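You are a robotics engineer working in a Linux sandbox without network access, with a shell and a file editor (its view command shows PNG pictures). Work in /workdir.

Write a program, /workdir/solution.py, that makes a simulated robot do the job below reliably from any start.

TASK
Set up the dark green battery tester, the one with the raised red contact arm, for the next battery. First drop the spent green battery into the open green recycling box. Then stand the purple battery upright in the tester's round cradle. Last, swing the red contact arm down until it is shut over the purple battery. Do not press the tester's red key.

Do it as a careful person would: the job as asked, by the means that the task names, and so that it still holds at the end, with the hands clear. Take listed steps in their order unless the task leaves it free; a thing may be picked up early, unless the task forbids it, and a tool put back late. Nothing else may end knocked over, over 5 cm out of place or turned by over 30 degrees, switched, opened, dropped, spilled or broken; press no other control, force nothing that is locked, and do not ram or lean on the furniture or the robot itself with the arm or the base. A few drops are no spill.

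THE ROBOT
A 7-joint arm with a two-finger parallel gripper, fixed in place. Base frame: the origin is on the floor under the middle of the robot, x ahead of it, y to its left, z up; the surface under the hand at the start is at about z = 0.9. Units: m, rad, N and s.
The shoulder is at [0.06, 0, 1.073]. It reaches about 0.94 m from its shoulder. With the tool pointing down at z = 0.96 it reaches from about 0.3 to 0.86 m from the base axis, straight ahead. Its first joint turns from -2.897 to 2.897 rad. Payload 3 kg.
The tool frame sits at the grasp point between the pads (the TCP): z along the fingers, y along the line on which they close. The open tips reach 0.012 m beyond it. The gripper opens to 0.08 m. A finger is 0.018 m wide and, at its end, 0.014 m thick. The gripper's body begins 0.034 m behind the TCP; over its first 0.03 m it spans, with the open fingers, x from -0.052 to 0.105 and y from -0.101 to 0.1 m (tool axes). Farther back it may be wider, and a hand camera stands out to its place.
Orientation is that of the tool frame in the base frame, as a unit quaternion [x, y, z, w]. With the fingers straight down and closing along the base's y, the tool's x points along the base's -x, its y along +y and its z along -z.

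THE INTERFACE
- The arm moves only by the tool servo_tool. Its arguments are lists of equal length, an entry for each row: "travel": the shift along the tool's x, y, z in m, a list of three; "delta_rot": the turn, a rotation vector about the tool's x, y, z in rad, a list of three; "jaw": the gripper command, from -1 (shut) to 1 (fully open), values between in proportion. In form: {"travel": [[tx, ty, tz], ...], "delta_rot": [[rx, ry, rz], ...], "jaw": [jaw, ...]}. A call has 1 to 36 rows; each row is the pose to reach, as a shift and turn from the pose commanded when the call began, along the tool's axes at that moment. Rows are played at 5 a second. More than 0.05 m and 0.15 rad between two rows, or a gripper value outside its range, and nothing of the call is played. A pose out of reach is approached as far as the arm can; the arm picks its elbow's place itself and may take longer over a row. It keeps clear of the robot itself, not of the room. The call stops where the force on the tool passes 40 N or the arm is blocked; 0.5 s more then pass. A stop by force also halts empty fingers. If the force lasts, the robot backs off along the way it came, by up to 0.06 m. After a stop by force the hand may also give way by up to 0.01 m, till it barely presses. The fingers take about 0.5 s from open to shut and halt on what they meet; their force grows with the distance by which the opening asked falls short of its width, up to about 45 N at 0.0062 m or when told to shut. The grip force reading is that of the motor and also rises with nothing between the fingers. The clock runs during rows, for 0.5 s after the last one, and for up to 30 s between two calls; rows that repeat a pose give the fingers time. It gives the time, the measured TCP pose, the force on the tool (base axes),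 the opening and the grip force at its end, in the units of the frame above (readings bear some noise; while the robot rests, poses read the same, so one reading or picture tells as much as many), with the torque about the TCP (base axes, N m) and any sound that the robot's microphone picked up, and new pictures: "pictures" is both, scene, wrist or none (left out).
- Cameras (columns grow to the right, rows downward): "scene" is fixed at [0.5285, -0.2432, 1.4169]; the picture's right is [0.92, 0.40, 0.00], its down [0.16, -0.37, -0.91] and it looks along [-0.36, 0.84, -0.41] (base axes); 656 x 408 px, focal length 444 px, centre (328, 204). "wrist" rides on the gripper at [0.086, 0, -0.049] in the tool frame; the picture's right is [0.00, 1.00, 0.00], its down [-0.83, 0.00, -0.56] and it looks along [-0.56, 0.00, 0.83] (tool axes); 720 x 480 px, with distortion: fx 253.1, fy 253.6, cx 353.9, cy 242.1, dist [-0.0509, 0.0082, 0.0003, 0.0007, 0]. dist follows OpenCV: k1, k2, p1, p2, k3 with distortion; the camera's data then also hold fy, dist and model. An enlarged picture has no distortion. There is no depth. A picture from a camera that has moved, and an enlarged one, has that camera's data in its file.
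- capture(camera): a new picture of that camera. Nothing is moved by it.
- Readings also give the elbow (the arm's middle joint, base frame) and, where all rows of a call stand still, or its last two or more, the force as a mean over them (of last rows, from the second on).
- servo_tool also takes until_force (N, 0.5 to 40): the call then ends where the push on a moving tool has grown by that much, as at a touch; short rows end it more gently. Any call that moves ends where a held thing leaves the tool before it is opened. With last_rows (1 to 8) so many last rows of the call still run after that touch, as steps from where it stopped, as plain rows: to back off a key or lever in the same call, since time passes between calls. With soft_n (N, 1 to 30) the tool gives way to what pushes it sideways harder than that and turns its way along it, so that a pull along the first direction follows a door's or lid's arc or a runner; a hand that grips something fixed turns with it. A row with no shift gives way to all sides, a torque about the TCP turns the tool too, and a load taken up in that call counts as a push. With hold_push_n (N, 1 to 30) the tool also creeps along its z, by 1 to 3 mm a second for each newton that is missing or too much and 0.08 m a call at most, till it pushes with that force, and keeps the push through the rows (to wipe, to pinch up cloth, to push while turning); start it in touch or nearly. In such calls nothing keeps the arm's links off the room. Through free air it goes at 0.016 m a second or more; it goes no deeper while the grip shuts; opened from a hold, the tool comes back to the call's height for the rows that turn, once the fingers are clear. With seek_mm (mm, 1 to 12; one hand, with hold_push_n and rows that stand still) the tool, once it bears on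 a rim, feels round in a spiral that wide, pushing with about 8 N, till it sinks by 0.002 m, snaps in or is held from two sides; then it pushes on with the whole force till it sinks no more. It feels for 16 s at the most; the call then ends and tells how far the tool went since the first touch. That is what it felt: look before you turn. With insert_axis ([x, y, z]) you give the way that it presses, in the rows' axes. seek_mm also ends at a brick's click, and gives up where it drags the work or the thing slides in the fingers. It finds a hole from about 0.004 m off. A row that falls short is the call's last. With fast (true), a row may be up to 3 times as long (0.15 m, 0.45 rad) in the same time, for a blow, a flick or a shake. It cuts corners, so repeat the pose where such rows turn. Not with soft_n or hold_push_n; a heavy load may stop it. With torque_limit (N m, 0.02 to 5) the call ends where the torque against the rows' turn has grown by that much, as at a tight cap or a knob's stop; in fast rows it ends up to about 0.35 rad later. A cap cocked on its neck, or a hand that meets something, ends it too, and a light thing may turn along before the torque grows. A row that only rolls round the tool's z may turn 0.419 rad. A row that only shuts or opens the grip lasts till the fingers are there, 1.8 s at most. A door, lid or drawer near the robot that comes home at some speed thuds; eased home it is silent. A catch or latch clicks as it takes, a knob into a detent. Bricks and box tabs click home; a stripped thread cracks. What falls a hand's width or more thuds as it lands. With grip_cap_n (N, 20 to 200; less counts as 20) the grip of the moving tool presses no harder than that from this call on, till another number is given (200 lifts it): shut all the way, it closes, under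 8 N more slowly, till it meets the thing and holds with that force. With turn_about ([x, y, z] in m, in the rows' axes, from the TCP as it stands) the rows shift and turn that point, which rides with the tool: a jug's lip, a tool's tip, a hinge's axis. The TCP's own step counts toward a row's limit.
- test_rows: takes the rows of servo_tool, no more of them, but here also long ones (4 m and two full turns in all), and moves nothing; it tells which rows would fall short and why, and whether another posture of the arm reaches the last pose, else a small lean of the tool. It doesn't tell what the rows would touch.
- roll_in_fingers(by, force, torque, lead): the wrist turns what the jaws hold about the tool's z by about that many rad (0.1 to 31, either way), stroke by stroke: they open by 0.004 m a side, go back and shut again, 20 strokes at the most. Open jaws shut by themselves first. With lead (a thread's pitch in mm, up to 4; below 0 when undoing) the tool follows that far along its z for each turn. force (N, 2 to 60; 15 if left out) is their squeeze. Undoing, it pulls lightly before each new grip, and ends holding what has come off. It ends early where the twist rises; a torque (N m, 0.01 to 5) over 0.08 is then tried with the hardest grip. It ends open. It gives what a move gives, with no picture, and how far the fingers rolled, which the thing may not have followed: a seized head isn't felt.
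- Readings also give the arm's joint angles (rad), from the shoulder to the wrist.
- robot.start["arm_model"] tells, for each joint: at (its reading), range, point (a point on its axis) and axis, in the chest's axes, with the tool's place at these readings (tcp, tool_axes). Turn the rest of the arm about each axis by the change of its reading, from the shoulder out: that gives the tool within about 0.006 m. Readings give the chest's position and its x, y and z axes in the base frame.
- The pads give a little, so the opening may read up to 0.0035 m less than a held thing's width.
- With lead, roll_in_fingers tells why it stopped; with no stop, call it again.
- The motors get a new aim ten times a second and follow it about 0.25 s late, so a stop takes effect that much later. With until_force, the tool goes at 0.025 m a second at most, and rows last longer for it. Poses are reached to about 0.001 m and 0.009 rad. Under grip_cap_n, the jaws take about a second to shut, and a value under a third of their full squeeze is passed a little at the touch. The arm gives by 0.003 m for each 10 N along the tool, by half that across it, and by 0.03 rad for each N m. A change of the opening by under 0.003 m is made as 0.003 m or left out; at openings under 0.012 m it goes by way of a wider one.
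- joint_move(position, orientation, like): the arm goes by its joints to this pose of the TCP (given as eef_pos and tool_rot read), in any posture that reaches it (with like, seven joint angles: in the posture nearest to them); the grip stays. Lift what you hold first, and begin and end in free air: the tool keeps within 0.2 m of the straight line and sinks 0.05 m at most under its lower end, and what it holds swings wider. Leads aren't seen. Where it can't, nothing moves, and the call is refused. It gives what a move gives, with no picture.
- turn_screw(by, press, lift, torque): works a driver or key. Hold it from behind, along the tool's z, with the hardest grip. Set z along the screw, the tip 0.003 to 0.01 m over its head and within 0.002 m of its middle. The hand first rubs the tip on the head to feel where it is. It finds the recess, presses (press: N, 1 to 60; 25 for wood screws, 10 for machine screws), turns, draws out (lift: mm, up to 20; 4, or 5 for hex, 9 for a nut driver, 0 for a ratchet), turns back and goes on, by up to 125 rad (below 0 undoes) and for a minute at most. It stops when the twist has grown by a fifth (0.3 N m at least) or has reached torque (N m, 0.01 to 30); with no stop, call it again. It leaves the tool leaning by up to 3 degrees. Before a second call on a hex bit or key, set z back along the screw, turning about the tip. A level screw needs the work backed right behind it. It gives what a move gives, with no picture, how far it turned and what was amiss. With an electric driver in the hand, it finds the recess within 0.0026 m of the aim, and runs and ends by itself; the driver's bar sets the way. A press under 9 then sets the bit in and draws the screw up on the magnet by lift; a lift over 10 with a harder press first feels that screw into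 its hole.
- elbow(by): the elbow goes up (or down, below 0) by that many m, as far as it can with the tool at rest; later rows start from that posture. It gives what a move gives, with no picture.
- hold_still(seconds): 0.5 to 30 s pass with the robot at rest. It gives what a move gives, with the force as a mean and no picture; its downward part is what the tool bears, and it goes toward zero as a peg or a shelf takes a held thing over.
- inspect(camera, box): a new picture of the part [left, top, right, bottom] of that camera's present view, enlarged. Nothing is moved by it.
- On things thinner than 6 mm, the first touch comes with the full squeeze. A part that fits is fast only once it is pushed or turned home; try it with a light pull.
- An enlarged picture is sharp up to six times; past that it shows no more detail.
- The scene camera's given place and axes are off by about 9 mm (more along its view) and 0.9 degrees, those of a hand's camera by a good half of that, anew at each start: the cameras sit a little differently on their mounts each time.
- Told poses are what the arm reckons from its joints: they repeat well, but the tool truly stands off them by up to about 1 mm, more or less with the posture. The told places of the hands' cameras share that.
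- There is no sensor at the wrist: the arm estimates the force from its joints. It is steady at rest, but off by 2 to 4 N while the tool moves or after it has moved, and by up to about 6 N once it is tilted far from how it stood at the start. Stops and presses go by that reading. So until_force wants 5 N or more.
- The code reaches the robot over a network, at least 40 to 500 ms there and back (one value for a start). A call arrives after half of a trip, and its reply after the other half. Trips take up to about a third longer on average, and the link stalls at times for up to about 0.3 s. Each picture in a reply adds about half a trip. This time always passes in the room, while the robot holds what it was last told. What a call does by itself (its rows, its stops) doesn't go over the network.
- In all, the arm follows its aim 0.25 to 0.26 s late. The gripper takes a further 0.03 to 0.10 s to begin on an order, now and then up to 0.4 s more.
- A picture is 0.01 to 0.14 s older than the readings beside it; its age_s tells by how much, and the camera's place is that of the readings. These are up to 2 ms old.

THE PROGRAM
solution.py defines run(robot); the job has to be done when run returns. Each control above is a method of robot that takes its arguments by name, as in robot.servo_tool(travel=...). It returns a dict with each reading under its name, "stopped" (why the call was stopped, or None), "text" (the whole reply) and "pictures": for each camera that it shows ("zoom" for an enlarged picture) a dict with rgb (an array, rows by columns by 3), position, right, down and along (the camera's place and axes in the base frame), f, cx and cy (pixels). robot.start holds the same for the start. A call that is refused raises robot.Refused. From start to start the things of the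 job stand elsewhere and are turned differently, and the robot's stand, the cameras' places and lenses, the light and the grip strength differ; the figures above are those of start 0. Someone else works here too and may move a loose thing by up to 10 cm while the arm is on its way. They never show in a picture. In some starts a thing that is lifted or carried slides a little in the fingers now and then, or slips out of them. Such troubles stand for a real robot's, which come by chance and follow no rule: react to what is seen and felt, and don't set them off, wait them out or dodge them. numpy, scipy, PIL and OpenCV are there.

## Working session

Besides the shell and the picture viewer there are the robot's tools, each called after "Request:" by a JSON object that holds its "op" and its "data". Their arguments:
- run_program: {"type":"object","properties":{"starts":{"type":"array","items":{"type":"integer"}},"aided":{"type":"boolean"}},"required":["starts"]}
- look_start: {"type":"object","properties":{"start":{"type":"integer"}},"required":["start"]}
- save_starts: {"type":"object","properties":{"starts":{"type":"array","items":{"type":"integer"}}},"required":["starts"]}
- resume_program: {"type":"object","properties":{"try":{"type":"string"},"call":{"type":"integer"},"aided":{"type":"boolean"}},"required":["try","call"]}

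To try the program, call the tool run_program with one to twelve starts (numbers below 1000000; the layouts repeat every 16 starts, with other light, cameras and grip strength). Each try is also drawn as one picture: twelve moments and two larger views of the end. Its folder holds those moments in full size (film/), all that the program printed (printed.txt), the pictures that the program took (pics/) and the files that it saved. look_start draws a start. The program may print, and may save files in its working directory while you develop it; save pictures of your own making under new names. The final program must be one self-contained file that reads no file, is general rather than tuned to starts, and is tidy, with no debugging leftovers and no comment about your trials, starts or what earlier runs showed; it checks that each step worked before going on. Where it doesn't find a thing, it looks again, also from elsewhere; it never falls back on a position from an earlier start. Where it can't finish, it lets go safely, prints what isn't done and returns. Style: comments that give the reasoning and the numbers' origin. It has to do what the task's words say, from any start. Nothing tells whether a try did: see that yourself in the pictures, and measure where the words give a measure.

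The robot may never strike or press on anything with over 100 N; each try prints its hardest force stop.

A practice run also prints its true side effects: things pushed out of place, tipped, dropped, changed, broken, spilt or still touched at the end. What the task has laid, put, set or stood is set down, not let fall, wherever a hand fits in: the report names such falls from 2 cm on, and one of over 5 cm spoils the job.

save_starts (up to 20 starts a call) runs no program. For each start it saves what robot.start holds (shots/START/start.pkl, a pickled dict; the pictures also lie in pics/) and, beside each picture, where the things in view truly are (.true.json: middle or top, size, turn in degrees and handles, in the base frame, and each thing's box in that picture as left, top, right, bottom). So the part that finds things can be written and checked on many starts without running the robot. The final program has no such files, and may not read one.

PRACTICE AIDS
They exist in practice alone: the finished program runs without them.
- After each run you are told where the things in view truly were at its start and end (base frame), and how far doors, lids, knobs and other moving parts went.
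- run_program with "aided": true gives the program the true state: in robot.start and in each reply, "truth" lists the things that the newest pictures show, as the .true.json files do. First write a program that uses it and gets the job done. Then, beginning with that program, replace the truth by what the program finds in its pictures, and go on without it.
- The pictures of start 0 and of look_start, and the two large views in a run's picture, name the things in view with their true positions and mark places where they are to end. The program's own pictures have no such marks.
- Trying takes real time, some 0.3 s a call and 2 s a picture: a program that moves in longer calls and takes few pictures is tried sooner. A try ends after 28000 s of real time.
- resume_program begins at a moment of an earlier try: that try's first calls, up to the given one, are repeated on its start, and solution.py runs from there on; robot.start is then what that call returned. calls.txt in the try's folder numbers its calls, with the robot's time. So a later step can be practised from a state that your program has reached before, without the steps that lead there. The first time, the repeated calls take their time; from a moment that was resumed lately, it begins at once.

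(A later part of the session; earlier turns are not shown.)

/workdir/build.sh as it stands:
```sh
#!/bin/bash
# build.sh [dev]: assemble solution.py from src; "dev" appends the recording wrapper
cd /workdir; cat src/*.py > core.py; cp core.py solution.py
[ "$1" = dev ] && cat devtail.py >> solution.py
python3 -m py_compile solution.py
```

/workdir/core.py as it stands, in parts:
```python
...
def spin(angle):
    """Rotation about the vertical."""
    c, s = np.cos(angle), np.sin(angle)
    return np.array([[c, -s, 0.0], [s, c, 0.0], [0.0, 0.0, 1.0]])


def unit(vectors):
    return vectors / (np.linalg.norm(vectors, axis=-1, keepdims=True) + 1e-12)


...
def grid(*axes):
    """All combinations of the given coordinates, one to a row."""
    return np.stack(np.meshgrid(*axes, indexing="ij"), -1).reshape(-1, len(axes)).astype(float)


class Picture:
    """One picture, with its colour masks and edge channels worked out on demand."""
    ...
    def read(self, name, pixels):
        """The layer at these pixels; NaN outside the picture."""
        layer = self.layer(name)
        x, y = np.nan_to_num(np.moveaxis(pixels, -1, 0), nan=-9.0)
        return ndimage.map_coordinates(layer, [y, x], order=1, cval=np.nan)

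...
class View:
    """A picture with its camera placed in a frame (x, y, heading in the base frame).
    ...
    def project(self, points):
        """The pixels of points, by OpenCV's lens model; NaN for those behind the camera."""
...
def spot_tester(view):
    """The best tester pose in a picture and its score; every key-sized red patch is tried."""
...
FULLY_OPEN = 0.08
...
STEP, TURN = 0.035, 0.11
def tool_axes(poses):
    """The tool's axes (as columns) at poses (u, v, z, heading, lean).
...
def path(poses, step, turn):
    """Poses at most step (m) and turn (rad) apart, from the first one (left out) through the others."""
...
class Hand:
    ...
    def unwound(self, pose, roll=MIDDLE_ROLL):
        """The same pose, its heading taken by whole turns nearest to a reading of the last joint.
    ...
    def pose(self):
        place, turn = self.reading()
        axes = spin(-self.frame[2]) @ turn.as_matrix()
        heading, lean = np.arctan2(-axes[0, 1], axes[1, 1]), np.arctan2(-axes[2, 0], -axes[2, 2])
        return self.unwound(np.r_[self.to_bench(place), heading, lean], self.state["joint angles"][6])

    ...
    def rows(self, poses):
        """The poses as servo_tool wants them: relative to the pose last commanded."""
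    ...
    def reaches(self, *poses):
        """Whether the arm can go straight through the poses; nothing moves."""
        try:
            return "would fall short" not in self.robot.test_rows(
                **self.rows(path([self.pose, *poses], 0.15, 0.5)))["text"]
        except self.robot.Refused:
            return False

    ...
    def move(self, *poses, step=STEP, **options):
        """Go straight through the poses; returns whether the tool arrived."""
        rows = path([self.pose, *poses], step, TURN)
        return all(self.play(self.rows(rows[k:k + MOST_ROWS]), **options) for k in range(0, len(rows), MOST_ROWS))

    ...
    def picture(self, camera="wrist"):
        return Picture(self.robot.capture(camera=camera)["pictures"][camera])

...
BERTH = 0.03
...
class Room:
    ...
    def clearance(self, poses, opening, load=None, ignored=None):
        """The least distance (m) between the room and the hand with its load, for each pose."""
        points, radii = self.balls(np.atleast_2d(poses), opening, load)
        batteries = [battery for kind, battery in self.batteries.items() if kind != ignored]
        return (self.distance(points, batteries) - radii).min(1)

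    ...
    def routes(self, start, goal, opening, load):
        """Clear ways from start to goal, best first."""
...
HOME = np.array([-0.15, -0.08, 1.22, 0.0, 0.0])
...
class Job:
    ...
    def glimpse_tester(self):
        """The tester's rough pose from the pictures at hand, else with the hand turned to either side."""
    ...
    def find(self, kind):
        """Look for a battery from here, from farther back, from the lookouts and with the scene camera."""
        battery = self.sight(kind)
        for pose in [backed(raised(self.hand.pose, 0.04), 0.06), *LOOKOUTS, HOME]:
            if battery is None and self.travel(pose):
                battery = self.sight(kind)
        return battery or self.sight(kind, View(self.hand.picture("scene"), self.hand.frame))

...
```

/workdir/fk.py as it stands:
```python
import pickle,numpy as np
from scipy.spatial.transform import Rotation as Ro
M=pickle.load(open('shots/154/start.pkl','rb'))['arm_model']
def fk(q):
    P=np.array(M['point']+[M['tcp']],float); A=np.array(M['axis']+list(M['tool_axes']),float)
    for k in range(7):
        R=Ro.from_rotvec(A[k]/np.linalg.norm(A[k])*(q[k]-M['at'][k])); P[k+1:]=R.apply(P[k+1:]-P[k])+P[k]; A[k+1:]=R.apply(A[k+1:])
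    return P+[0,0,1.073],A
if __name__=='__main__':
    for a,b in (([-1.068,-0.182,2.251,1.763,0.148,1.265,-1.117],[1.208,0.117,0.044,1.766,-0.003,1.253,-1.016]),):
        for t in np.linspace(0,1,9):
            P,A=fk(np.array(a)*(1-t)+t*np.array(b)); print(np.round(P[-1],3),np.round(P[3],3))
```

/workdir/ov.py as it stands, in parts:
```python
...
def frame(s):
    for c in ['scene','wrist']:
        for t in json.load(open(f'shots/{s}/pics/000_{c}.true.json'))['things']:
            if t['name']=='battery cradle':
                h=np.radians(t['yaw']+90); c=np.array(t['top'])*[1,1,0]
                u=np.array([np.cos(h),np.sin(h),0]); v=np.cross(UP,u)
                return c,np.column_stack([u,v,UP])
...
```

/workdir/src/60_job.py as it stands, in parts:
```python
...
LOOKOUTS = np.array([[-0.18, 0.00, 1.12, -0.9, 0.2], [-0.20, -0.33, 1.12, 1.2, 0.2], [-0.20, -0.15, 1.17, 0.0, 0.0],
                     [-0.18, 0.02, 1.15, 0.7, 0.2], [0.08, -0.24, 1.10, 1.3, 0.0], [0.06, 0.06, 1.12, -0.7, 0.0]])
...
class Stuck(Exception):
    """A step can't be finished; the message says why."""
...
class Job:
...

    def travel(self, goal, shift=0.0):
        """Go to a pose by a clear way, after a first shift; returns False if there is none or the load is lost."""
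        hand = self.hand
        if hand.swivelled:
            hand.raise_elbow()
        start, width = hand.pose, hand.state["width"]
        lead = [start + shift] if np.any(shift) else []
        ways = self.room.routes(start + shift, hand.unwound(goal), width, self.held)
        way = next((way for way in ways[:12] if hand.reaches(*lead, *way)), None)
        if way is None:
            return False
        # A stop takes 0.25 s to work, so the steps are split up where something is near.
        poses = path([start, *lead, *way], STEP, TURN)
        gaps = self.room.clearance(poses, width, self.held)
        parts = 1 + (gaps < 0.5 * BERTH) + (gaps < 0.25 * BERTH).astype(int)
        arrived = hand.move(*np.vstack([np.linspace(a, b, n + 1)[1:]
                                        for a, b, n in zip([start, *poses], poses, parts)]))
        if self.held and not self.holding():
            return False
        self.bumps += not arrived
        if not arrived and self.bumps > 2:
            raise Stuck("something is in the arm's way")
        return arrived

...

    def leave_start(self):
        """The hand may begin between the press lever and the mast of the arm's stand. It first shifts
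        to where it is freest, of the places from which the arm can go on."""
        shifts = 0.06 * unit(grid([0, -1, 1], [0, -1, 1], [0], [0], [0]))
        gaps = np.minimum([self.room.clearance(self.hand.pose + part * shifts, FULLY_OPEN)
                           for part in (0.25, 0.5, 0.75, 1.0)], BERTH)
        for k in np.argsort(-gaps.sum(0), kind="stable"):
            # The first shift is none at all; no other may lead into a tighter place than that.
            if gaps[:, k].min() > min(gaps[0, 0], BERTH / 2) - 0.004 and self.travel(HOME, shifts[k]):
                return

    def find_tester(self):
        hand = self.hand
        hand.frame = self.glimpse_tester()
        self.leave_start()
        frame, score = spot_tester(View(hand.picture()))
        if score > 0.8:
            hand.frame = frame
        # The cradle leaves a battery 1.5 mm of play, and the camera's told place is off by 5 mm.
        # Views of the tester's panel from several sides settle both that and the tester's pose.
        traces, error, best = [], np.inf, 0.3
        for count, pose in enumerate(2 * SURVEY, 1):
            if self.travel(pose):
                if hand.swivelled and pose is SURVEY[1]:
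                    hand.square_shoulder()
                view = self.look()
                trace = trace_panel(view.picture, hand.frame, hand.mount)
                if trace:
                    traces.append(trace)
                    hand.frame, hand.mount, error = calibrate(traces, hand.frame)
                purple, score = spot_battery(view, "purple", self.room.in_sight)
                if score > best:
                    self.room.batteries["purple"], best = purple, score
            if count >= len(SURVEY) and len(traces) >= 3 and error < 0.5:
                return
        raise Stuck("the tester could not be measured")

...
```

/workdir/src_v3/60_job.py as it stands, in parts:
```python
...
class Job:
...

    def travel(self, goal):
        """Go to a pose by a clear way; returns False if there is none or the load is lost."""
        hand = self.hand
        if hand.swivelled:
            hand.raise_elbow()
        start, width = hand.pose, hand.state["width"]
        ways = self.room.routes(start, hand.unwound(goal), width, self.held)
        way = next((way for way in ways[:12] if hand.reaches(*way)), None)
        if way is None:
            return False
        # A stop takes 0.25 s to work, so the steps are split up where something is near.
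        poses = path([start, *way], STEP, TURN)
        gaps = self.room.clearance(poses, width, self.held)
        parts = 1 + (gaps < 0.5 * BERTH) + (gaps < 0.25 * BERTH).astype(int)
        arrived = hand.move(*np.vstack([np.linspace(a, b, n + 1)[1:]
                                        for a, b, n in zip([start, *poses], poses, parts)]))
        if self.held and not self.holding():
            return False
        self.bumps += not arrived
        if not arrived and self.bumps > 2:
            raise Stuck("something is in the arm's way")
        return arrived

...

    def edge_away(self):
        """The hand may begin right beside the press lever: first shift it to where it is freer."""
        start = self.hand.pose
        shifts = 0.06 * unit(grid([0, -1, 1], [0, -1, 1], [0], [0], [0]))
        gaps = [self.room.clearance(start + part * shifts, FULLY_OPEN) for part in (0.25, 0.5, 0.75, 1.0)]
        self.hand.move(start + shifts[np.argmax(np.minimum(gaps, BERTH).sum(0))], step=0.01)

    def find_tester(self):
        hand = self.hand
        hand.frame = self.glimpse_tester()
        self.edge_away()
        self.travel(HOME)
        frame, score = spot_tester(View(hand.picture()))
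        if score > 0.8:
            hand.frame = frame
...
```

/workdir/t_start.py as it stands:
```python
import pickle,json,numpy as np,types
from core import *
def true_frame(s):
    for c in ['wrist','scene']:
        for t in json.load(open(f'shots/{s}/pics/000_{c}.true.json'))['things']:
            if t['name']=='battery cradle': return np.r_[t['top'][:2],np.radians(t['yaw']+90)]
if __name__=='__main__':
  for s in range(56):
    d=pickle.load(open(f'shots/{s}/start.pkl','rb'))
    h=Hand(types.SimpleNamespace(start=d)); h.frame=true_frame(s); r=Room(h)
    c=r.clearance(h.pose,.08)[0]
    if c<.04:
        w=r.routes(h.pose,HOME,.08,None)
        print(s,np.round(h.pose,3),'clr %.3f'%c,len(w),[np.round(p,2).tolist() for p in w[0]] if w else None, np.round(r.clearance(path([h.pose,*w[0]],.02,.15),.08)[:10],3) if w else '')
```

View /workdir/runs/026_start42/film.png

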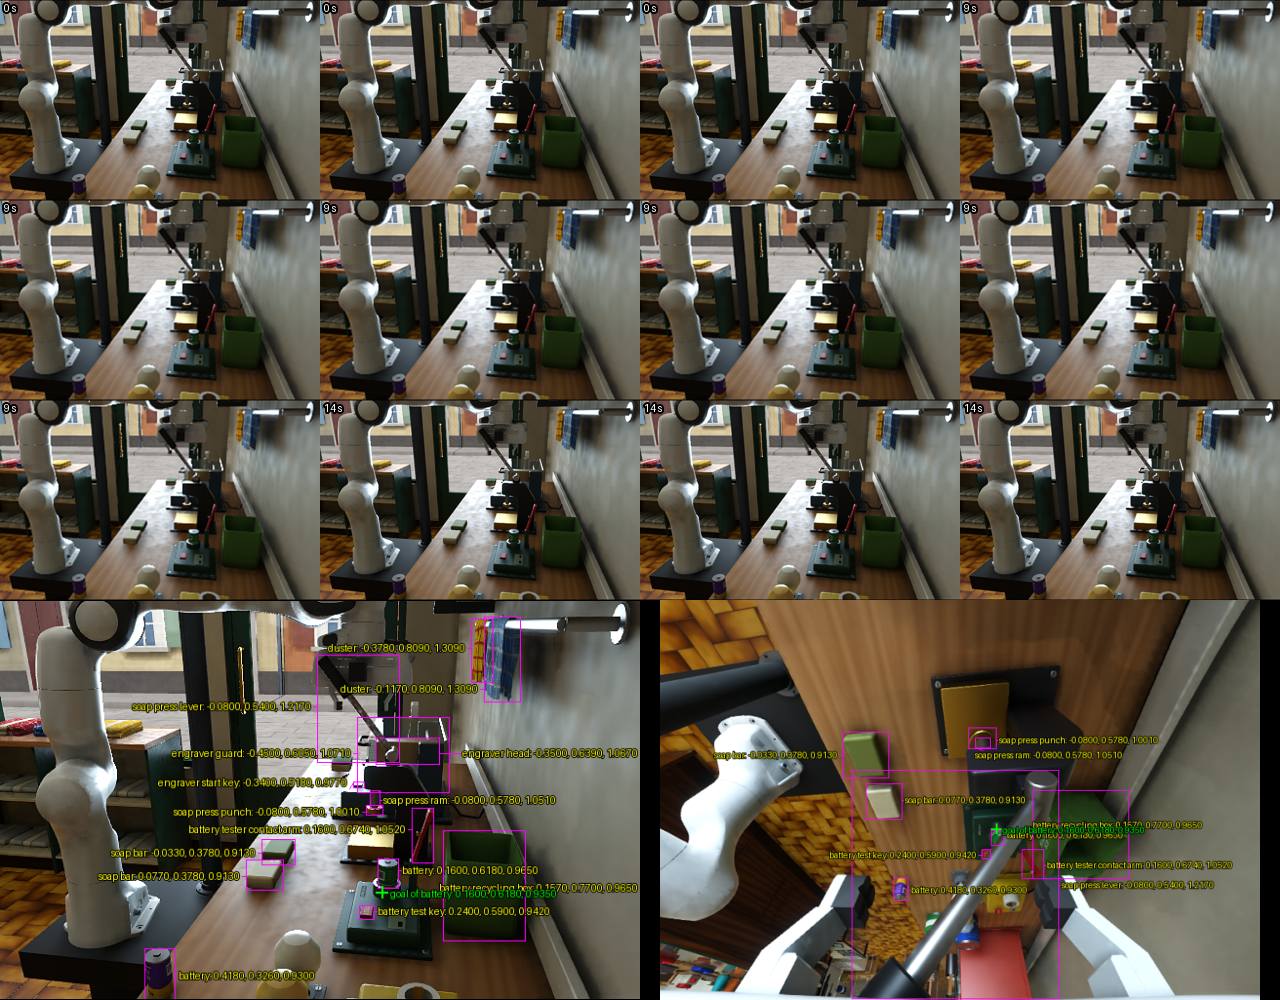

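```bash
cd /workdir && cp core.py solution.py && cat >> solution.py <<'E'
def run(robot):
    job=Job(robot); h=job.hand; r=job.room
    h.frame=job.glimpse_tester(); s=h.pose; print(np.round(s,3))
    def test(*poses,step=.15):
        P=path([s,*poses],step,.5)
        t=robot.test_rows(**h.rows(P[:36]))['text']
        g=r.clearance(path([s,*poses],.02,.15),.08).min()
        return ('%3d '%(g*1000))+('ok' if 'would fall short' not in t else t[18:40]+t[t.find('(row'):][:48])
    for dz in (0,-.05,-.1,-.15):
        for du in (0.02,0,-.025):
            a=s+[du,0,dz,0,0]; b=np.r_[a[0],0.05,a[2:]]
            print(dz,du,test(a,b,HOME),'|',test(a,b,step=.03))
    for hd in (0,-3.14):
        for du in (0,-.025):
            a=s+[du,0,0,0,0]; a2=np.r_[a[:3],hd,0]; b=np.r_[a[0],0.05,a2[2:]]
            print('turn',hd,du,test(a,a2,b,HOME))
E
```

```text
(no output)
```

Request:
{"op": "run_program", "data": {"starts": [3018], "aided": true}}

```text
start 3018: the program ran to its end; ended at 4 s after 28 calls; force stops 0; side effects: none; picture: runs/027_start3018/film.png
truly, at the start (base frame, m): battery middle [0.16, 0.618, 0.965], turned -90.0 degrees; battery recycling box middle [0.157, 0.77, 0.965], turned -2.0 degrees; battery middle [0.418, 0.326, 0.93], turned 58.0 degrees; battery cradle top [0.16, 0.618, 0.935], turned 0.0 degrees; battery tester contact arm middle [0.16, 0.674, 1.052], turned to 105.0 degrees (shut 0.0, open 105.0); soap press lever middle [-0.08, 0.54, 1.217], turned to -0.0 degrees (shut 0.0, open 55.0); soap press ram middle [-0.08, 0.578, 1.051], slid to 0.0 (shut 0.0, open 0.037); soap press punch middle [-0.08, 0.578, 1.001], slid to -0.0 (shut 0.0, open 0.01); engraver start key middle [-0.34, 0.518, 0.977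], slid to -0.0 (shut 0.0, open 0.003); soap bar middle [-0.033, 0.378, 0.913], turned 0.0 degrees; engraver quill middle [-0.35, 0.578, 1.014], slid to -0.0 (shut 0.0, open 0.006); engraver head middle [-0.35, 0.639, 1.067], slid to 0.1 (shut -0.05, open 0.105); door plate middle [-0.37, 0.368, 0.901], turned 0.0 degrees; engraver guard middle [-0.45, 0.605, 1.071], turned to -0.0 degrees (shut 0.0, open 95.0); soap bar middle [0.077, 0.378, 0.913], turned 0.0 degrees; duster middle [-0.117, 0.809, 1.309], its own corners [[-0.225, 0.802, 1.238], [-0.016, 0.799, 1.242], [-0.016, 0.817, 1.24], [-0.223, 0.82, 1.242]], 13% lying open
truly, at the end (base frame, m): battery middle [0.16, 0.618, 0.965], turned -90.0 degrees; battery recycling box middle [0.157, 0.77, 0.965], turned -2.0 degrees; battery middle [0.418, 0.326, 0.93], turned 58.0 degrees; battery cradle top [0.16, 0.618, 0.935], turned 0.0 degrees; battery tester contact arm middle [0.16, 0.674, 1.052], turned to 105.0 degrees (shut 0.0, open 105.0); soap press lever middle [-0.08, 0.54, 1.217], turned to -0.0 degrees (shut 0.0, open 55.0); soap press ram middle [-0.08, 0.578, 1.051], slid to 0.0 (shut 0.0, open 0.037); soap press punch middle [-0.08, 0.578, 1.001], slid to -0.0 (shut 0.0, open 0.01); engraver start key middle [-0.34, 0.518, 0.977], slid to -0.0 (shut 0.0, open 0.003); soap bar middle [-0.033, 0.378, 0.913], turned 0.0 degrees; engraver quill middle [-0.35, 0.578, 1.014], slid to -0.0 (shut 0.0, open 0.006); engraver head middle [-0.35, 0.639, 1.067], slid to 0.1 (shut -0.05, open 0.105); door plate middle [-0.37, 0.368, 0.901], turned 0.0 degrees; engraver guard middle [-0.45, 0.605, 1.071], turned to -0.0 degrees (shut 0.0, open 95.0); soap bar middle [0.077, 0.378, 0.913], turned 0.0 degrees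; duster middle [-0.117, 0.809, 1.309], its own corners [[-0.225, 0.802, 1.238], [-0.016, 0.799, 1.242], [-0.016, 0.817, 1.24], [-0.223, 0.82, 1.242]], 13% lying open
truly, parts that move: battery tester contact arm turns from 0 (shut) to 105 (open) degrees: 105 at the start, 105 to 105 on the way, 105 at the end; soap press lever turns from 0 (shut) to 55 (open) degrees: -0 at the start, -0 to -0 on the way, -0 at the end; soap press ram slides from 0 (shut) to 37 (open) mm: 0 at the start, 0 to 0 on the way, 0 at the end; soap press punch slides from 0 (shut) to 10 (open) mm: -0 at the start, -0 to -0 on the way, -0 at the end; engraver start key slides from 0 (shut) to 3 (open) mm: -0 at the start, -0 to -0 on the way, -0 at the end; engraver quill slides from 0 (shut) to 6 (open) mm: -0 at the start, -0 to -0 on the way, -0 at the end; engraver head slides from -50 (shut) to 105 (open) mm: 100 at the start, 100 to 100 on the way, 100 at the end; engraver guard turns from 0 (shut) to 95 (open) degrees: -0 at the start, -0 to -0 on the way, -0 at the end
[-0.253  0.335  1.221 -1.569 -0.   ]
0 0.02 -12 row 2, 3, 4, 5, 6, 7 ((row 2: the arm would meet the robot's body; sho | -12 row 6, 7, 8, 9, 10, 11(row 6: the arm would meet the robot's body; sho
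0 0  -3 row 2, 3, 4, 5, 6, 7 ((row 2: the arm would meet the robot's body; sho |  -3 row 5, 6, 7, 8, 9, 10,(row 5: the arm would meet the robot's body; sho
0 -0.025  15 row 2, 3, 4, 5, 6, 7 ((row 2: the arm would meet the robot's body; sho |  15 row 5, 6, 7, 8, 9, 10,(row 5: the arm would meet the robot's body; sho
-0.05 0.02  -5 row 2, 3, 4, 5, 6, 7 ((row 2: the arm would meet the robot's body; sho |  -5 row 6, 7, 8, 9, 10, 11(row 6: the arm would meet the robot's body; sho
-0.05 0   6 row 2, 3, 4, 5, 6, 7 ((row 2: the arm would meet the robot's body; sho |   6 row 6, 7, 8, 9, 10, 11(row 6: the arm would meet the robot's body; sho
-0.05 -0.025  25 row 2, 3, 4, 5, 6, 7 ((row 2: the arm would meet the robot's body; sho |  25 row 7, 8, 9, 10, 11, 1(row 7: the arm would meet the robot's body; sho
-0.1 0.02   8 row 2, 3, 4, 5, 6, 7 ((row 2: the arm would meet the robot's body; sho |   8 row 8, 9, 10, 11, 12, (row 8: the arm would meet the robot's body; sho
-0.1 0  23 row 2, 3, 4, 5, 6, 7 ((row 2: the arm would meet the robot's body; sho |  23 row 8, 9, 10, 11, 12, (row 8: the arm would meet the robot's body; sho
-0.1 -0.025  24 row 2, 3, 4, 5, 6, 7 ((row 2: the arm would meet the robot's body; sho |  24 row 9, 10, 11, 12, 13,(row 9: the arm would meet the robot's body; sho
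-0.15 0.02   8 row 3, 4, 5, 6, 7, 8 ((row 3: the arm would meet the robot's body; sho |   8 row 10, 11, 12, 13, 14(row 10: the arm would meet the robot's body; sh
-0.15 0  23 row 2, 3, 4, 5, 6, 7 ((row 2: the arm would meet the robot's body; sho |  23 row 10, 11, 12, 13, 14(row 10: the arm would meet the robot's body; sh
-0.15 -0.025  24 row 3, 4, 5, 6, 7, 8 ((row 3: the arm would meet the robot's body; sho |  24 row 11, 12, 13, 14, 15(row 11: the arm would meet the robot's body; sh
turn 0 0  25 row 6, 7, 8, 9 (row 6:(row 6: the arm would meet the robot's body; sho
turn 0 -0.025  29 row 6, 7, 8, 9 (row 6:(row 6: the arm would meet the robot's body; sho
turn -3.14 0 -16 row 4, 5, 6, 7, 8, 9, (row 4: joint 2, 7 at its end (1 is at the shoul
turn -3.14 -0.025   7 row 4, 5, 6, 7, 8, 9, (row 4: joint 2, 7 at its end (1 is at the shoul
```

```bash
cd /workdir && cp core.py solution.py && cat >> solution.py <<'E'
def run(robot):
    job=Job(robot); h=job.hand; r=job.room
    h.frame=job.glimpse_tester(); s=h.pose
    def test(*poses,step=.15):
        P=path([s,*poses],step,.5)
        t=robot.test_rows(**h.rows(P[:36]))['text']
        return ('ok' if 'would fall short' not in t else str(len(P))+' '+t[18:40]+t[t.find('(row'):][:75])
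    for z in (1.4,1.5,1.6,1.7):
        a=np.r_[-.27,s[1],z,s[3:]]; b=np.r_[-.27,-.05,a[2:]]
        print(z,test(a),'|',test(a,b))
    # round the back
    sh=h.shoulder; a0=np.arctan2(*(s[:2]-sh[:2])[::-1])
    for R in (.40,.45):
      for z in (1.25,1.4):
        A=np.linspace(a0,2*np.pi-.3,14)[1:]
        P=[np.r_[sh[0]+R*np.cos(a),sh[1]+R*np.sin(a),z,s[3]+a-a0,0] for a in A]
        print('back',R,z,test(*P,step=.3))
    def jm(p,**k):
        q=Rotation.from_matrix(spin(h.frame[2])@tool_axes(p)).as_quat(); x=spin(h.frame[2])@p[:3]+np.r_[h.frame[:2],0]
        try:
            h.state=robot.joint_move(position=x.tolist(),orientation=q.tolist(),**k); print('moved',np.round(h.pose,2),np.round(h.state['joint angles'],1),h.state['stopped'])
            return True
        except robot.Refused as e: print('refused',str(e)[:200])
    jm(np.r_[-.3,-.1,1.3,0,0]) or jm(np.r_[-.3,-.1,1.5,0,0]) or jm(np.r_[-.25,0.1,1.3,-1.57,0]) or jm(s,like=[0.69,0.87,2.13,1.56,-0.78,2.,-3.64])
E
```

```text
(no output)
```

Request:
{"op": "run_program", "data": {"starts": [3018], "aided": true}}

```text
start 3018: the program ran to its end; ended at 2 s after 16 calls; force stops 0; side effects: none; picture: runs/028_start3018/film.png
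truly, at the start (base frame, m): battery middle [0.16, 0.618, 0.965], turned -90.0 degrees; battery recycling box middle [0.157, 0.77, 0.965], turned -2.0 degrees; battery middle [0.418, 0.326, 0.93], turned 58.0 degrees; battery cradle top [0.16, 0.618, 0.935], turned 0.0 degrees; battery tester contact arm middle [0.16, 0.674, 1.052], turned to 105.0 degrees (shut 0.0, open 105.0); soap press lever middle [-0.08, 0.54, 1.217], turned to -0.0 degrees (shut 0.0, open 55.0); soap press ram middle [-0.08, 0.578, 1.051], slid to 0.0 (shut 0.0, open 0.037); soap press punch middle [-0.08, 0.578, 1.001], slid to -0.0 (shut 0.0, open 0.01); engraver start key middle [-0.34, 0.518, 0.977], slid to -0.0 (shut 0.0, open 0.003); soap bar middle [-0.033, 0.378, 0.913], turned 0.0 degrees; engraver quill middle [-0.35, 0.578, 1.014], slid to -0.0 (shut 0.0, open 0.006); engraver head middle [-0.35, 0.639, 1.067], slid to 0.1 (shut -0.05, open 0.105); door plate middle [-0.37, 0.368, 0.901], turned 0.0 degrees; engraver guard middle [-0.45, 0.605, 1.071], turned to -0.0 degrees (shut 0.0, open 95.0); soap bar middle [0.077, 0.378, 0.913], turned 0.0 degrees; duster middle [-0.117, 0.809, 1.309], its own corners [[-0.225, 0.802, 1.238], [-0.016, 0.799, 1.242], [-0.016, 0.817, 1.24], [-0.223, 0.82, 1.242]], 13% lying open
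truly, at the end (base frame, m): battery middle [0.16, 0.618, 0.965], turned -90.0 degrees; battery recycling box middle [0.157, 0.77, 0.965], turned -2.0 degrees; battery middle [0.418, 0.326, 0.93], turned 58.0 degrees; battery cradle top [0.16, 0.618, 0.935], turned 0.0 degrees; battery tester contact arm middle [0.16, 0.674, 1.052], turned to 105.0 degrees (shut 0.0, open 105.0); soap press lever middle [-0.08, 0.54, 1.217], turned to -0.0 degrees (shut 0.0, open 55.0); soap press ram middle [-0.08, 0.578, 1.051], slid to 0.0 (shut 0.0, open 0.037); soap press punch middle [-0.08, 0.578, 1.001], slid to -0.0 (shut 0.0, open 0.01); engraver start key middle [-0.34, 0.518, 0.977], slid to -0.0 (shut 0.0, open 0.003); soap bar middle [-0.033, 0.378, 0.913], turned 0.0 degrees; engraver quill middle [-0.35, 0.578, 1.014], slid to -0.0 (shut 0.0, open 0.006); engraver head middle [-0.35, 0.639, 1.067], slid to 0.1 (shut -0.05, open 0.105); door plate middle [-0.37, 0.368, 0.901], turned 0.0 degrees; engraver guard middle [-0.45, 0.605, 1.071], turned to -0.0 degrees (shut 0.0, open 95.0); soap bar middle [0.077, 0.378, 0.913], turned 0.0 degrees; duster middle [-0.117, 0.809, 1.309], its own corners [[-0.225, 0.802, 1.238], [-0.016, 0.799, 1.242], [-0.016, 0.817, 1.24], [-0.223, 0.82, 1.242]], 13% lying open
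truly, parts that move: battery tester contact arm turns from 0 (shut) to 105 (open) degrees: 105 at the start, 105 to 105 on the way, 105 at the end; soap press lever turns from 0 (shut) to 55 (open) degrees: -0 at the start, -0 to -0 on the way, -0 at the end; soap press ram slides from 0 (shut) to 37 (open) mm: 0 at the start, 0 to 0 on the way, 0 at the end; soap press punch slides from 0 (shut) to 10 (open) mm: -0 at the start, -0 to -0 on the way, -0 at the end; engraver start key slides from 0 (shut) to 3 (open) mm: -0 at the start, -0 to -0 on the way, -0 at the end; engraver quill slides from 0 (shut) to 6 (open) mm: -0 at the start, -0 to -0 on the way, -0 at the end; engraver head slides from -50 (shut) to 105 (open) mm: 100 at the start, 100 to 100 on the way, 100 at the end; engraver guard turns from 0 (shut) to 95 (open) degrees: -0 at the start, -0 to -0 on the way, -0 at the end
1.4 2 row 1, 2 (row 1: the a(row 1: the arm would meet the robot's body; short by 0.076 m and 0.0 rad;  | 5 row 1, 2, 3, 4, 5 (row(row 1: the arm would meet the robot's body; short by 0.076 m and 0.0 rad; 
1.5 2 row 1, 2 (row 1: the a(row 1: the arm would meet the robot's body; short by 0.125 m and 0.0 rad;  | 5 row 1, 2, 3, 4, 5 (row(row 1: the arm would meet the robot's body; short by 0.125 m and 0.0 rad; 
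1.6 3 row 1, 2, 3 (row 1: th(row 1: the arm would meet the robot's body; short by 0.112 m and 0.0 rad;  | 6 row 1, 2, 3, 4, 5, 6 ((row 1: the arm would meet the robot's body; short by 0.112 m and 0.0 rad; 
1.7 4 row 1, 2, 3, 4 (row 1:(row 1: the arm would meet the robot's body; short by 0.09 m and 0.0 rad; n | 7 row 1, 2, 3, 4, 5, 6, (row 1: the arm would meet the robot's body; short by 0.09 m and 0.0 rad; n
back 0.4 1.25 13 row 1, 2, 3, 4, 5, 6, (row 1: the arm would meet the robot's body; short by 0.132 m and 0.297 rad
back 0.4 1.4 13 row 1, 2, 3, 4, 5, 6, (row 1: the arm would meet the robot's body; short by 0.238 m and 0.384 rad
back 0.45 1.25 13 row 1, 2, 3, 4, 5, 6, (row 1: the arm would meet the robot's body; short by 0.135 m and 0.297 rad
back 0.45 1.4 13 row 1, 2, 3, 4, 5, 6, (row 1: the arm would meet the robot's body; short by 0.241 m and 0.384 rad
refused it found no way there; nothing moved
refused it found no way there; nothing moved
refused it found no way there; nothing moved
refused it found no way there; nothing moved
```

```bash
cd /workdir && python3 - <<'E'
import pickle,cv2,numpy as np
from core import *
from fk import fk
ims=[]
for s in (3018,362):
    d=pickle.load(open(f'shots/{s}/start.pkl','rb'))
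    P,A=fk(d['joint angles']); print(s,np.round(P,3).tolist(), d['elbow'])
    row=[]
    for cam in ('scene','wrist'):
        v=View(Picture(d['pictures'][cam])); im=d['pictures'][cam]['rgb'][...,::-1].copy()
        for z in np.arange(.75,1.9,.05):
            p=v.project(np.array([-.1,.18,z]))
            if np.isfinite(p).all() and np.abs(p).max()<2000: cv2.circle(im,tuple(int(x) for x in p),2,(0,255,255),-1)
        for q in P:
            p=v.project(q)
            if np.isfinite(p).all() and np.abs(p).max()<2000: cv2.circle(im,tuple(int(x) for x in p),3,(0,0,255),-1)
        row.append(cv2.resize(im,(int(im.shape[1]*440/im.shape[0]),440)))
    ims.append(np.hstack(row))
w=min(i.shape[1] for i in ims); cv2.imwrite('v/a.png',np.vstack([i[:,:w] for i in ims]))
E
```

```text
3018 [[0.06, 0.0, 1.073], [0.06, 0.0, 1.073], [-0.056, -0.16, 1.32], [-0.082, -0.089, 1.353], [-0.162, 0.288, 1.428], [-0.162, 0.288, 1.428], [-0.171, 0.376, 1.321], [-0.171, 0.376, 1.221]] [-0.082, -0.089, 1.353]
362 [[0.06, 0.0, 1.073], [0.06, 0.0, 1.073], [0.239, 0.252, 1.137], [0.189, 0.272, 1.2], [-0.04, 0.378, 1.5], [-0.04, 0.378, 1.5], [-0.128, 0.39, 1.393], [-0.128, 0.39, 1.293]] [0.1889, 0.2719, 1.1999]
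```

View /workdir/v/a.png

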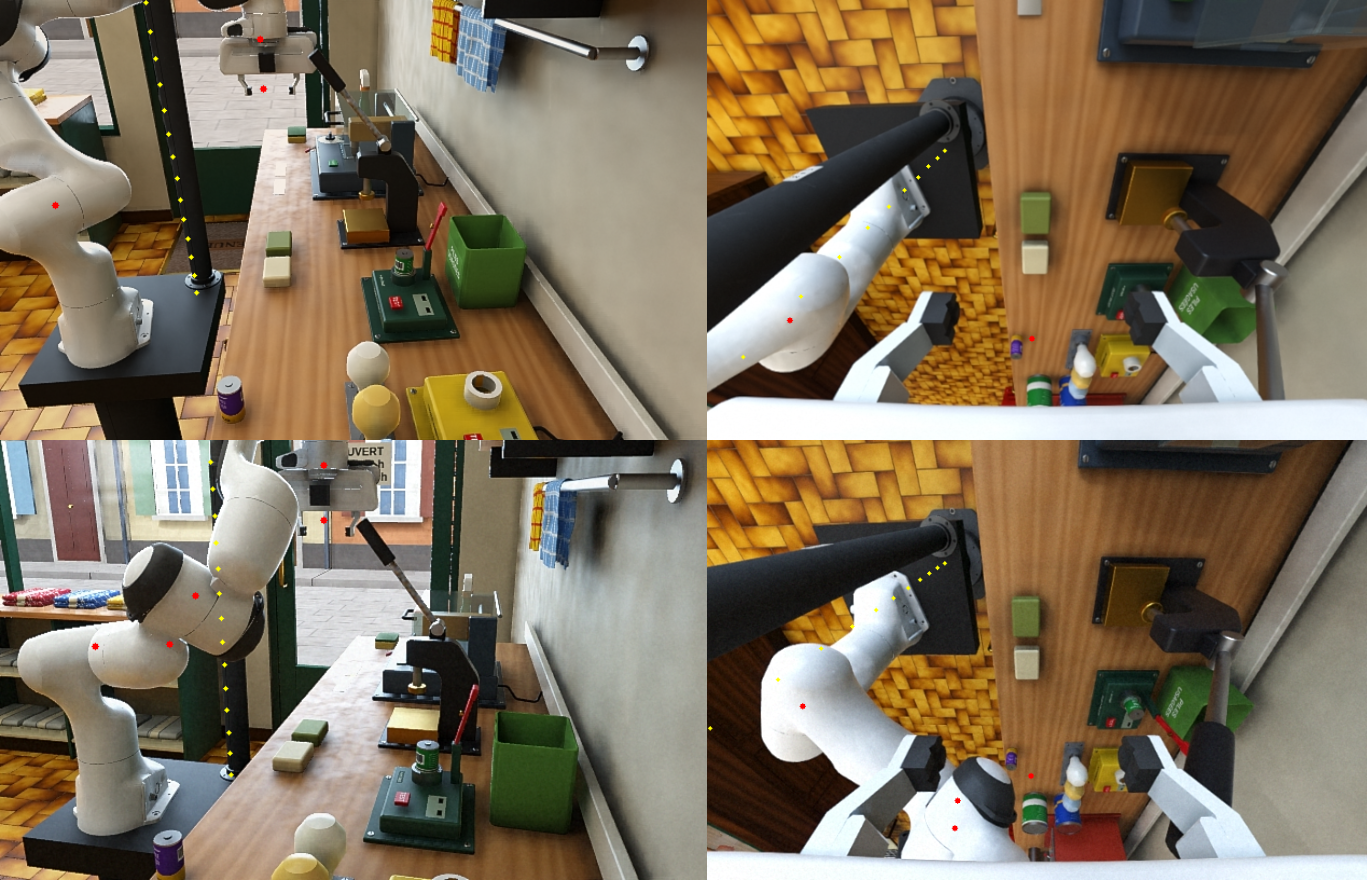

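```bash
cd /workdir && python3 - <<'E'
import pickle,cv2,numpy as np
from core import *
def tri(views,pxs):
    f=lambda x: np.concatenate([v.project(x)-p for v,p in zip(views,pxs)])
    r=least_squares(f,[-.1,.2,.8]); return r.x, r.fun
for s,(a,b) in ((3018,((203,281),(938-707,122))),(362,((237,772-440),(942-707,537-440)))):
    d=pickle.load(open(f'shots/{s}/start.pkl','rb'))
    V=[View(Picture(d['pictures'][c])) for c in ('scene','wrist')]
    print(V[0].place, tri(V,[np.array(a)*408/440,np.array(b)*480/440]))
    if s==3018:
        # the mast's line higher up
        for px in ((163,2),(180,120)):
            q=np.array(px)*408/440; ray=V[0].axes@np.r_[(q-V[0].centre)/V[0].focal,1]
            for x in (-.1,-.17,-.22): print(px,np.round(V[0].place+ray*(x-V[0].place[0])/ray[0],3))
E
python3 - <<'E'
import cv2
im=cv2.imread('/workdir/runs/023_start3018/film/'+sorted(__import__('os').listdir('/workdir/runs/023_start3018/film'))[0]); print(im.shape)
E
ls runs/023_start3018/film
```

```text
[0.9392 0.4521 1.4804] (array([-0.16084737,  0.1778914 ,  0.7438735 ]), array([-2.15694056, -0.61548397,  1.57641219, -0.30164711]))
(163, 2) [-0.1    0.211  1.4  ]
(163, 2) [-0.17   0.194  1.395]
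(163, 2) [-0.22   0.183  1.391]
(180, 120) [-0.1    0.206  1.179]
(180, 120) [-0.17   0.19   1.158]
(180, 120) [-0.22   0.178  1.144]
[0.9873 0.6717 1.3521] (array([-0.15466129,  0.17311359,  0.72637631]), array([ 1.61858471,  0.5555872 , -1.40830795,  0.54898872]))
(400, 640, 3)
00_0s.png
01_5s.png
02_5s.png
03_10s.png
04_15s.png
05_21s.png
06_21s.png
07_26s.png
08_31s.png
09_37s.png
10_37s.png
11_41s.png
```

Request:
{"op": "look_start", "data": {"start": 3018}}

```text
clock: 0.0
eef_pos: [-0.1713, 0.3756, 1.2207]
tool_rot: [0.0, 1.0, 0.0, 0.0]
wrist_force: [0.0, 0.0, 0.0]
ft_torque: [0.0, 0.0, 0.0]
width: 0.0801
grip_force: 0.1
joint angles: [0.942, -0.675, 0.857, 2.047, 0.492, 1.576, 1.679]
elbow: [-0.082, -0.089, 1.353]
chest position: [-0.0001, -0.0001, 1.073]
chest axes: [[1.0, -0.0002, 0.0], [0.0002, 1.0, 0.0], [0.0, 0.0, 1.0]]
pictures: runs/029_start3018/pics/000_scene.png, runs/029_start3018/pics/000_wrist.png
```

```bash
cd /workdir && python3 - <<'E'
import cv2,numpy as np
a=cv2.imread('runs/023_start3018/film/00_0s.png')[:230,:330]; b=cv2.imread('runs/023_start3018/film/01_5s.png')[:230,:330]
cv2.imwrite('v/a.png',cv2.resize(np.hstack([a,b]),None,fx=2,fy=2,interpolation=cv2.INTER_CUBIC))
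E
```

```text
(no output)
```

View /workdir/v/a.png

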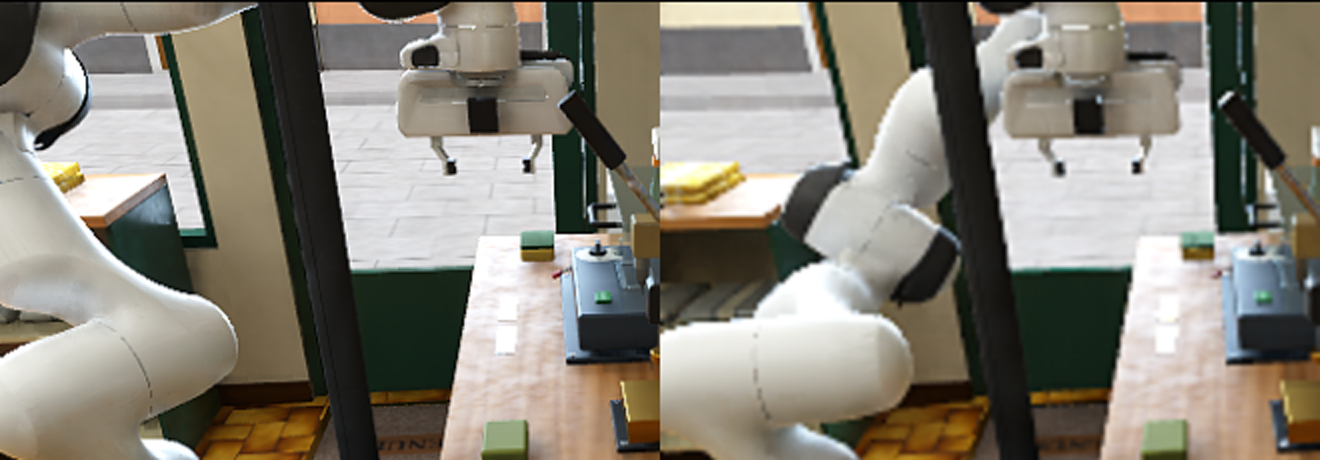

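```bash
cd /workdir && python3 - <<'E'
p='src/60_job.py'; s=open(p).read()
s=s.replace('''    def travel(self, goal, shift=0.0):
        """Go to a pose by a clear way, after a first shift; returns False if there is none or the load is lost."""
''','''    def travel(self, goal):
        """Go to a pose by a clear way; returns False if there is none or the load is lost."""
''')
s=s.replace('''        lead = [start + shift] if np.any(shift) else []
        ways = self.room.routes(start + shift, hand.unwound(goal), width, self.held)
        way = next((way for way in ways[:12] if hand.reaches(*lead, *way)), None)
''','''        ways = self.room.routes(start, hand.unwound(goal), width, self.held)
        way = next((way for way in ways[:12] if hand.reaches(*way)), None)
''').replace("poses = path([start, *lead, *way], STEP, TURN)","poses = path([start, *way], STEP, TURN)")
a=s.index("    def leave_start"); b=s.index("        frame, score = spot_tester(View(hand.picture()))")
s=s[:a]+'''    def edge_away(self):
        """The hand may begin right beside the press lever: first shift it to where it is freer."""
        start = self.hand.pose
        shifts = 0.06 * unit(grid([0, -1, 1], [0, -1, 1], [0], [0], [0]))
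        gaps = [self.room.clearance(start + part * shifts, FULLY_OPEN) for part in (0.25, 0.5, 0.75, 1.0)]
        self.hand.move(start + shifts[np.argmax(np.minimum(gaps, BERTH).sum(0))], step=0.01)

    def find_tester(self):
        hand = self.hand
        hand.frame = self.glimpse_tester()
        self.edge_away()
        if not any(self.travel(pose) for pose in [HOME, *LOOKOUTS]):
            raise Stuck("the arm finds no clear way to the tester")
'''+s[b:]
open(p,'w').write(s)
E
./build.sh dev
python3 - <<'E'
import glob,re
for f in sorted(glob.glob('/workdir/runs/0[12]*_start*/log.txt')):
    L=open(f).read().split('\n')
    for i,l in enumerate(L):
        if 'the held thing left' in l and 'INJECT' not in L[i-1]:
            kind=[re.search(r'>pick (\w+) B\(\[([^\]]*)\]',x) for x in L[:i] if '>pick' in x][-1]
            nxt=[re.search(r'>pick \w+ (B.*)',x) for x in L[i:] if '>pick' in x]
            m=re.search(r'servo (r\d+) t \S+ \[([^\]]*)\].*stopped in (row \d+)',l)
            print(f.split('/')[3],kind[1][0],kind[2][:22],'| left',m[1],m[3],m[2][:26],'->',nxt[0][1][2:60] if nxt else None)
E
```

```text
010_start0 p -0.1969 -0.2517 0.93 | left r8 row 7 -0.0212 -0.0008 1.02 0.002 -> [-0.1186 0.0008 0.9165] ax [-0.998 -0.06 0])
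010_start0 p -0.158 -0.0588 0.9165 | left r8 row 6 -0.0462 -0.0024 1.02 -0.00 -> [-0.1421 0.0121 0.9165] ax [-0.974 0.227 0])
010_start4 p -0.2615 -0.2985 0.93 | left r19 row 17 -0.1221 -0.0189 1.019 0.06 -> [-0.1973 -0.091 0.9165] ax [0.89 0.456 0])
010_start4 p -0.1973 -0.091 0.9165 | left r20 row 9 -0.1742 -0.0744 0.9693 -0. -> [-0.1757 -0.0914 0.9165] ax [-1 0 0])
010_start4 p -0.1707 -0.0641 0.9165 | left r10 row 8 -0.1416 -0.051 0.9765 -0.0 -> [-0.1649 -0.0386 0.9165] ax [-1 -0.03 0])
013_start4 p -0.2643 -0.3108 0.93 | left r24 row 9 -0.2317 -0.1416 0.97 1.307 -> [-0.2424 -0.1971 0.93] ax [0 0 1])
013_start9 g 0 0 0.965 | left r5 row 5 0.0002 0.0006 1.02 0.0011  -> [0 0 0.965] ax [0 0 1])
016_start4 g 0 0 0.965 | left r5 row 5 0 0.0005 1.02 -0.0009 0.40 -> [0 0 0.965] ax [0 0 1])
016_start4 g 0 0 0.965 | left r23 row 11 0.0287 -0.0387 1.13 0.0043 -> [0.1071 -0.0777 0.9165] ax [-0.174 -0.985 0])
016_start42 p -0.2881 -0.255 0.93 | left r15 row 13 -0.134 -0.0282 0.9705 0.00 -> [-0.1849 -0.0408 0.9165] ax [-0.276 0.961 0])
018_start14 p -0.2003 -0.1227 0.93 | left r27 row 22 -0.1839 -0.0137 0.9706 1.0 -> [-0.1985 -0.0445 0.93] ax [0 0 1])
019_start14 p -0.1457 -0.0798 0.93 | left r7 row 3 -0.0906 0.0003 1.02 -0.002 -> [-0.1128 0.0001 0.93] ax [0 0 1])
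019_start14 p -0.1128 0.0001 0.93 | left r7 row 3 -0.0913 0.0008 1.02 0.0002 -> [-0.1137 -0.0016 0.93] ax [0 0 1])
019_start4 p -0.2579 -0.3125 0.93 | left r36 row 6 -0.2152 -0.2003 1.021 2.35 -> [-0.2374 -0.2557 0.93] ax [0 0 1])
019_start4 p -0.2374 -0.2557 0.93 | left r36 row 33 -0.1269 -0.0259 1.02 0.366 -> [-0.1334 -0.039 0.93] ax [0 0 1])
019_start7 g 0 0 0.965 | left r5 row 5 -0.0003 0.0005 1.02 0.0004 -> [0 0 0.965] ax [0 0 1])
021_start1000 p -0.1783 -0.1848 0.93 | left r7 row 5 -0.0382 -0.0003 1.021 -0.0 -> [-0.0935 -0.0019 0.93] ax [0 0 1])
022_start2017 p -0.1839 -0.1298 0.93 | left r12 row 12 -0.1148 -0.0004 0.9699 0.0 -> [-0.128 -0.0203 0.93] ax [0 0 1])
022_start2020 g 0 0 0.965 | left r15 row 4 -0.0095 -0.0217 1.086 -0.1 -> [-0.1659 -0.1471 0.9165] ax [0.966 0.259 0])
023_start3012 g -0.1814 -0.0243 0.9165 | left r18 row 7 -0.1471 -0.0292 1.101 0.01 -> [-0.1791 -0.0262 0.9165] ax [1 0.007 0])
023_start3012 p -0.1286 0 0.9165 | left r17 row 4 -0.1545 -0.0145 0.9701 0.0 -> [-0.1279 0.0359 0.9165] ax [-0.997 0.082 0])
023_start3015 p -0.1282 -0.0062 0.9165 | left r22 row 4 -0.1525 -0.0245 0.9704 0.3 -> [-0.1518 -0.017 0.9165] ax [-0.985 -0.171 0])
023_start3015 p -0.1518 -0.017 0.9165 | left r22 row 18 -0.1944 -0.1022 0.9704 1.3 -> [-0.1822 -0.0752 0.93] ax [0 0 1])
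```

```bash
cd /workdir && cat > t_ov.py <<'E'
import pickle,sys,cv2,itertools
from core import *
from t_start import true_frame
def draw(im,v,blocks,k=1):
    for n,b in enumerate(blocks):
        col=[(0,255,255),(255,0,255),(255,255,0),(0,0,255),(0,255,0)][n%5]
        C=np.array(list(itertools.product(b[0:2],b[2:4],(max(b[4],.9),b[5]))))
        for i,j in itertools.combinations(range(8),2):
            if bin(i^j).count('1')==1:
                p=v.project(np.linspace(C[i],C[j],8))*k
                if np.isfinite(p).all() and np.abs(p).max()<5000: cv2.polylines(im,[p.astype(np.int32)],False,col,1)
def views(specs):
    for s in specs:
        if isinstance(s[0],int):
            d=pickle.load(open(f'shots/{s[0]}/start.pkl','rb')); yield View(Picture(d['pictures'][s[1]]),true_frame(s[0]))
        else:
            e=pickle.load(open(f'runs/{s[0]}/log.pkl','rb'))[s[1]]; yield View(Picture(e['pic']),e['frame'],e['mount'])
def sheet(specs,blocks,centre,half=110,k=2,cols=3):
    out=[]
    for v in views(specs):
        im=cv2.resize(v.picture.data['rgb'][...,::-1],None,fx=k,fy=k,interpolation=cv2.INTER_CUBIC); im=(255*(im/255)**.7).astype(np.uint8)
        draw(im,v,blocks,k); c=(v.project(np.array(centre))*k).astype(int); h=half*k
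        im=cv2.copyMakeBorder(im,h,h,h,h,cv2.BORDER_CONSTANT); c=np.clip(c,0,[im.shape[1]-2*h,im.shape[0]-2*h]); out.append(im[c[1]:c[1]+2*h,c[0]:c[0]+2*h])
    while len(out)%cols: out.append(out[0]*0)
    cv2.imwrite('v/a.png',np.vstack([np.hstack(out[i:i+cols]) for i in range(0,len(out),cols)]))
E
python3 - <<'E'
from t_ov import *
B=[[-.105,.07,.18,.30,0,.908],[-.09,.0,.19,.29,0,.945],[.01,.065,.21,.27,0,1.12],[-.06,.065,.21,.27,1.04,1.12]]
sheet([(3018,'wrist'),(362,'wrist'),(3018,'scene'),(13,'wrist'),(20,'wrist'),(0,'scene')],B,[-.02,.24,.98])
E
```

```text
(no output)
```

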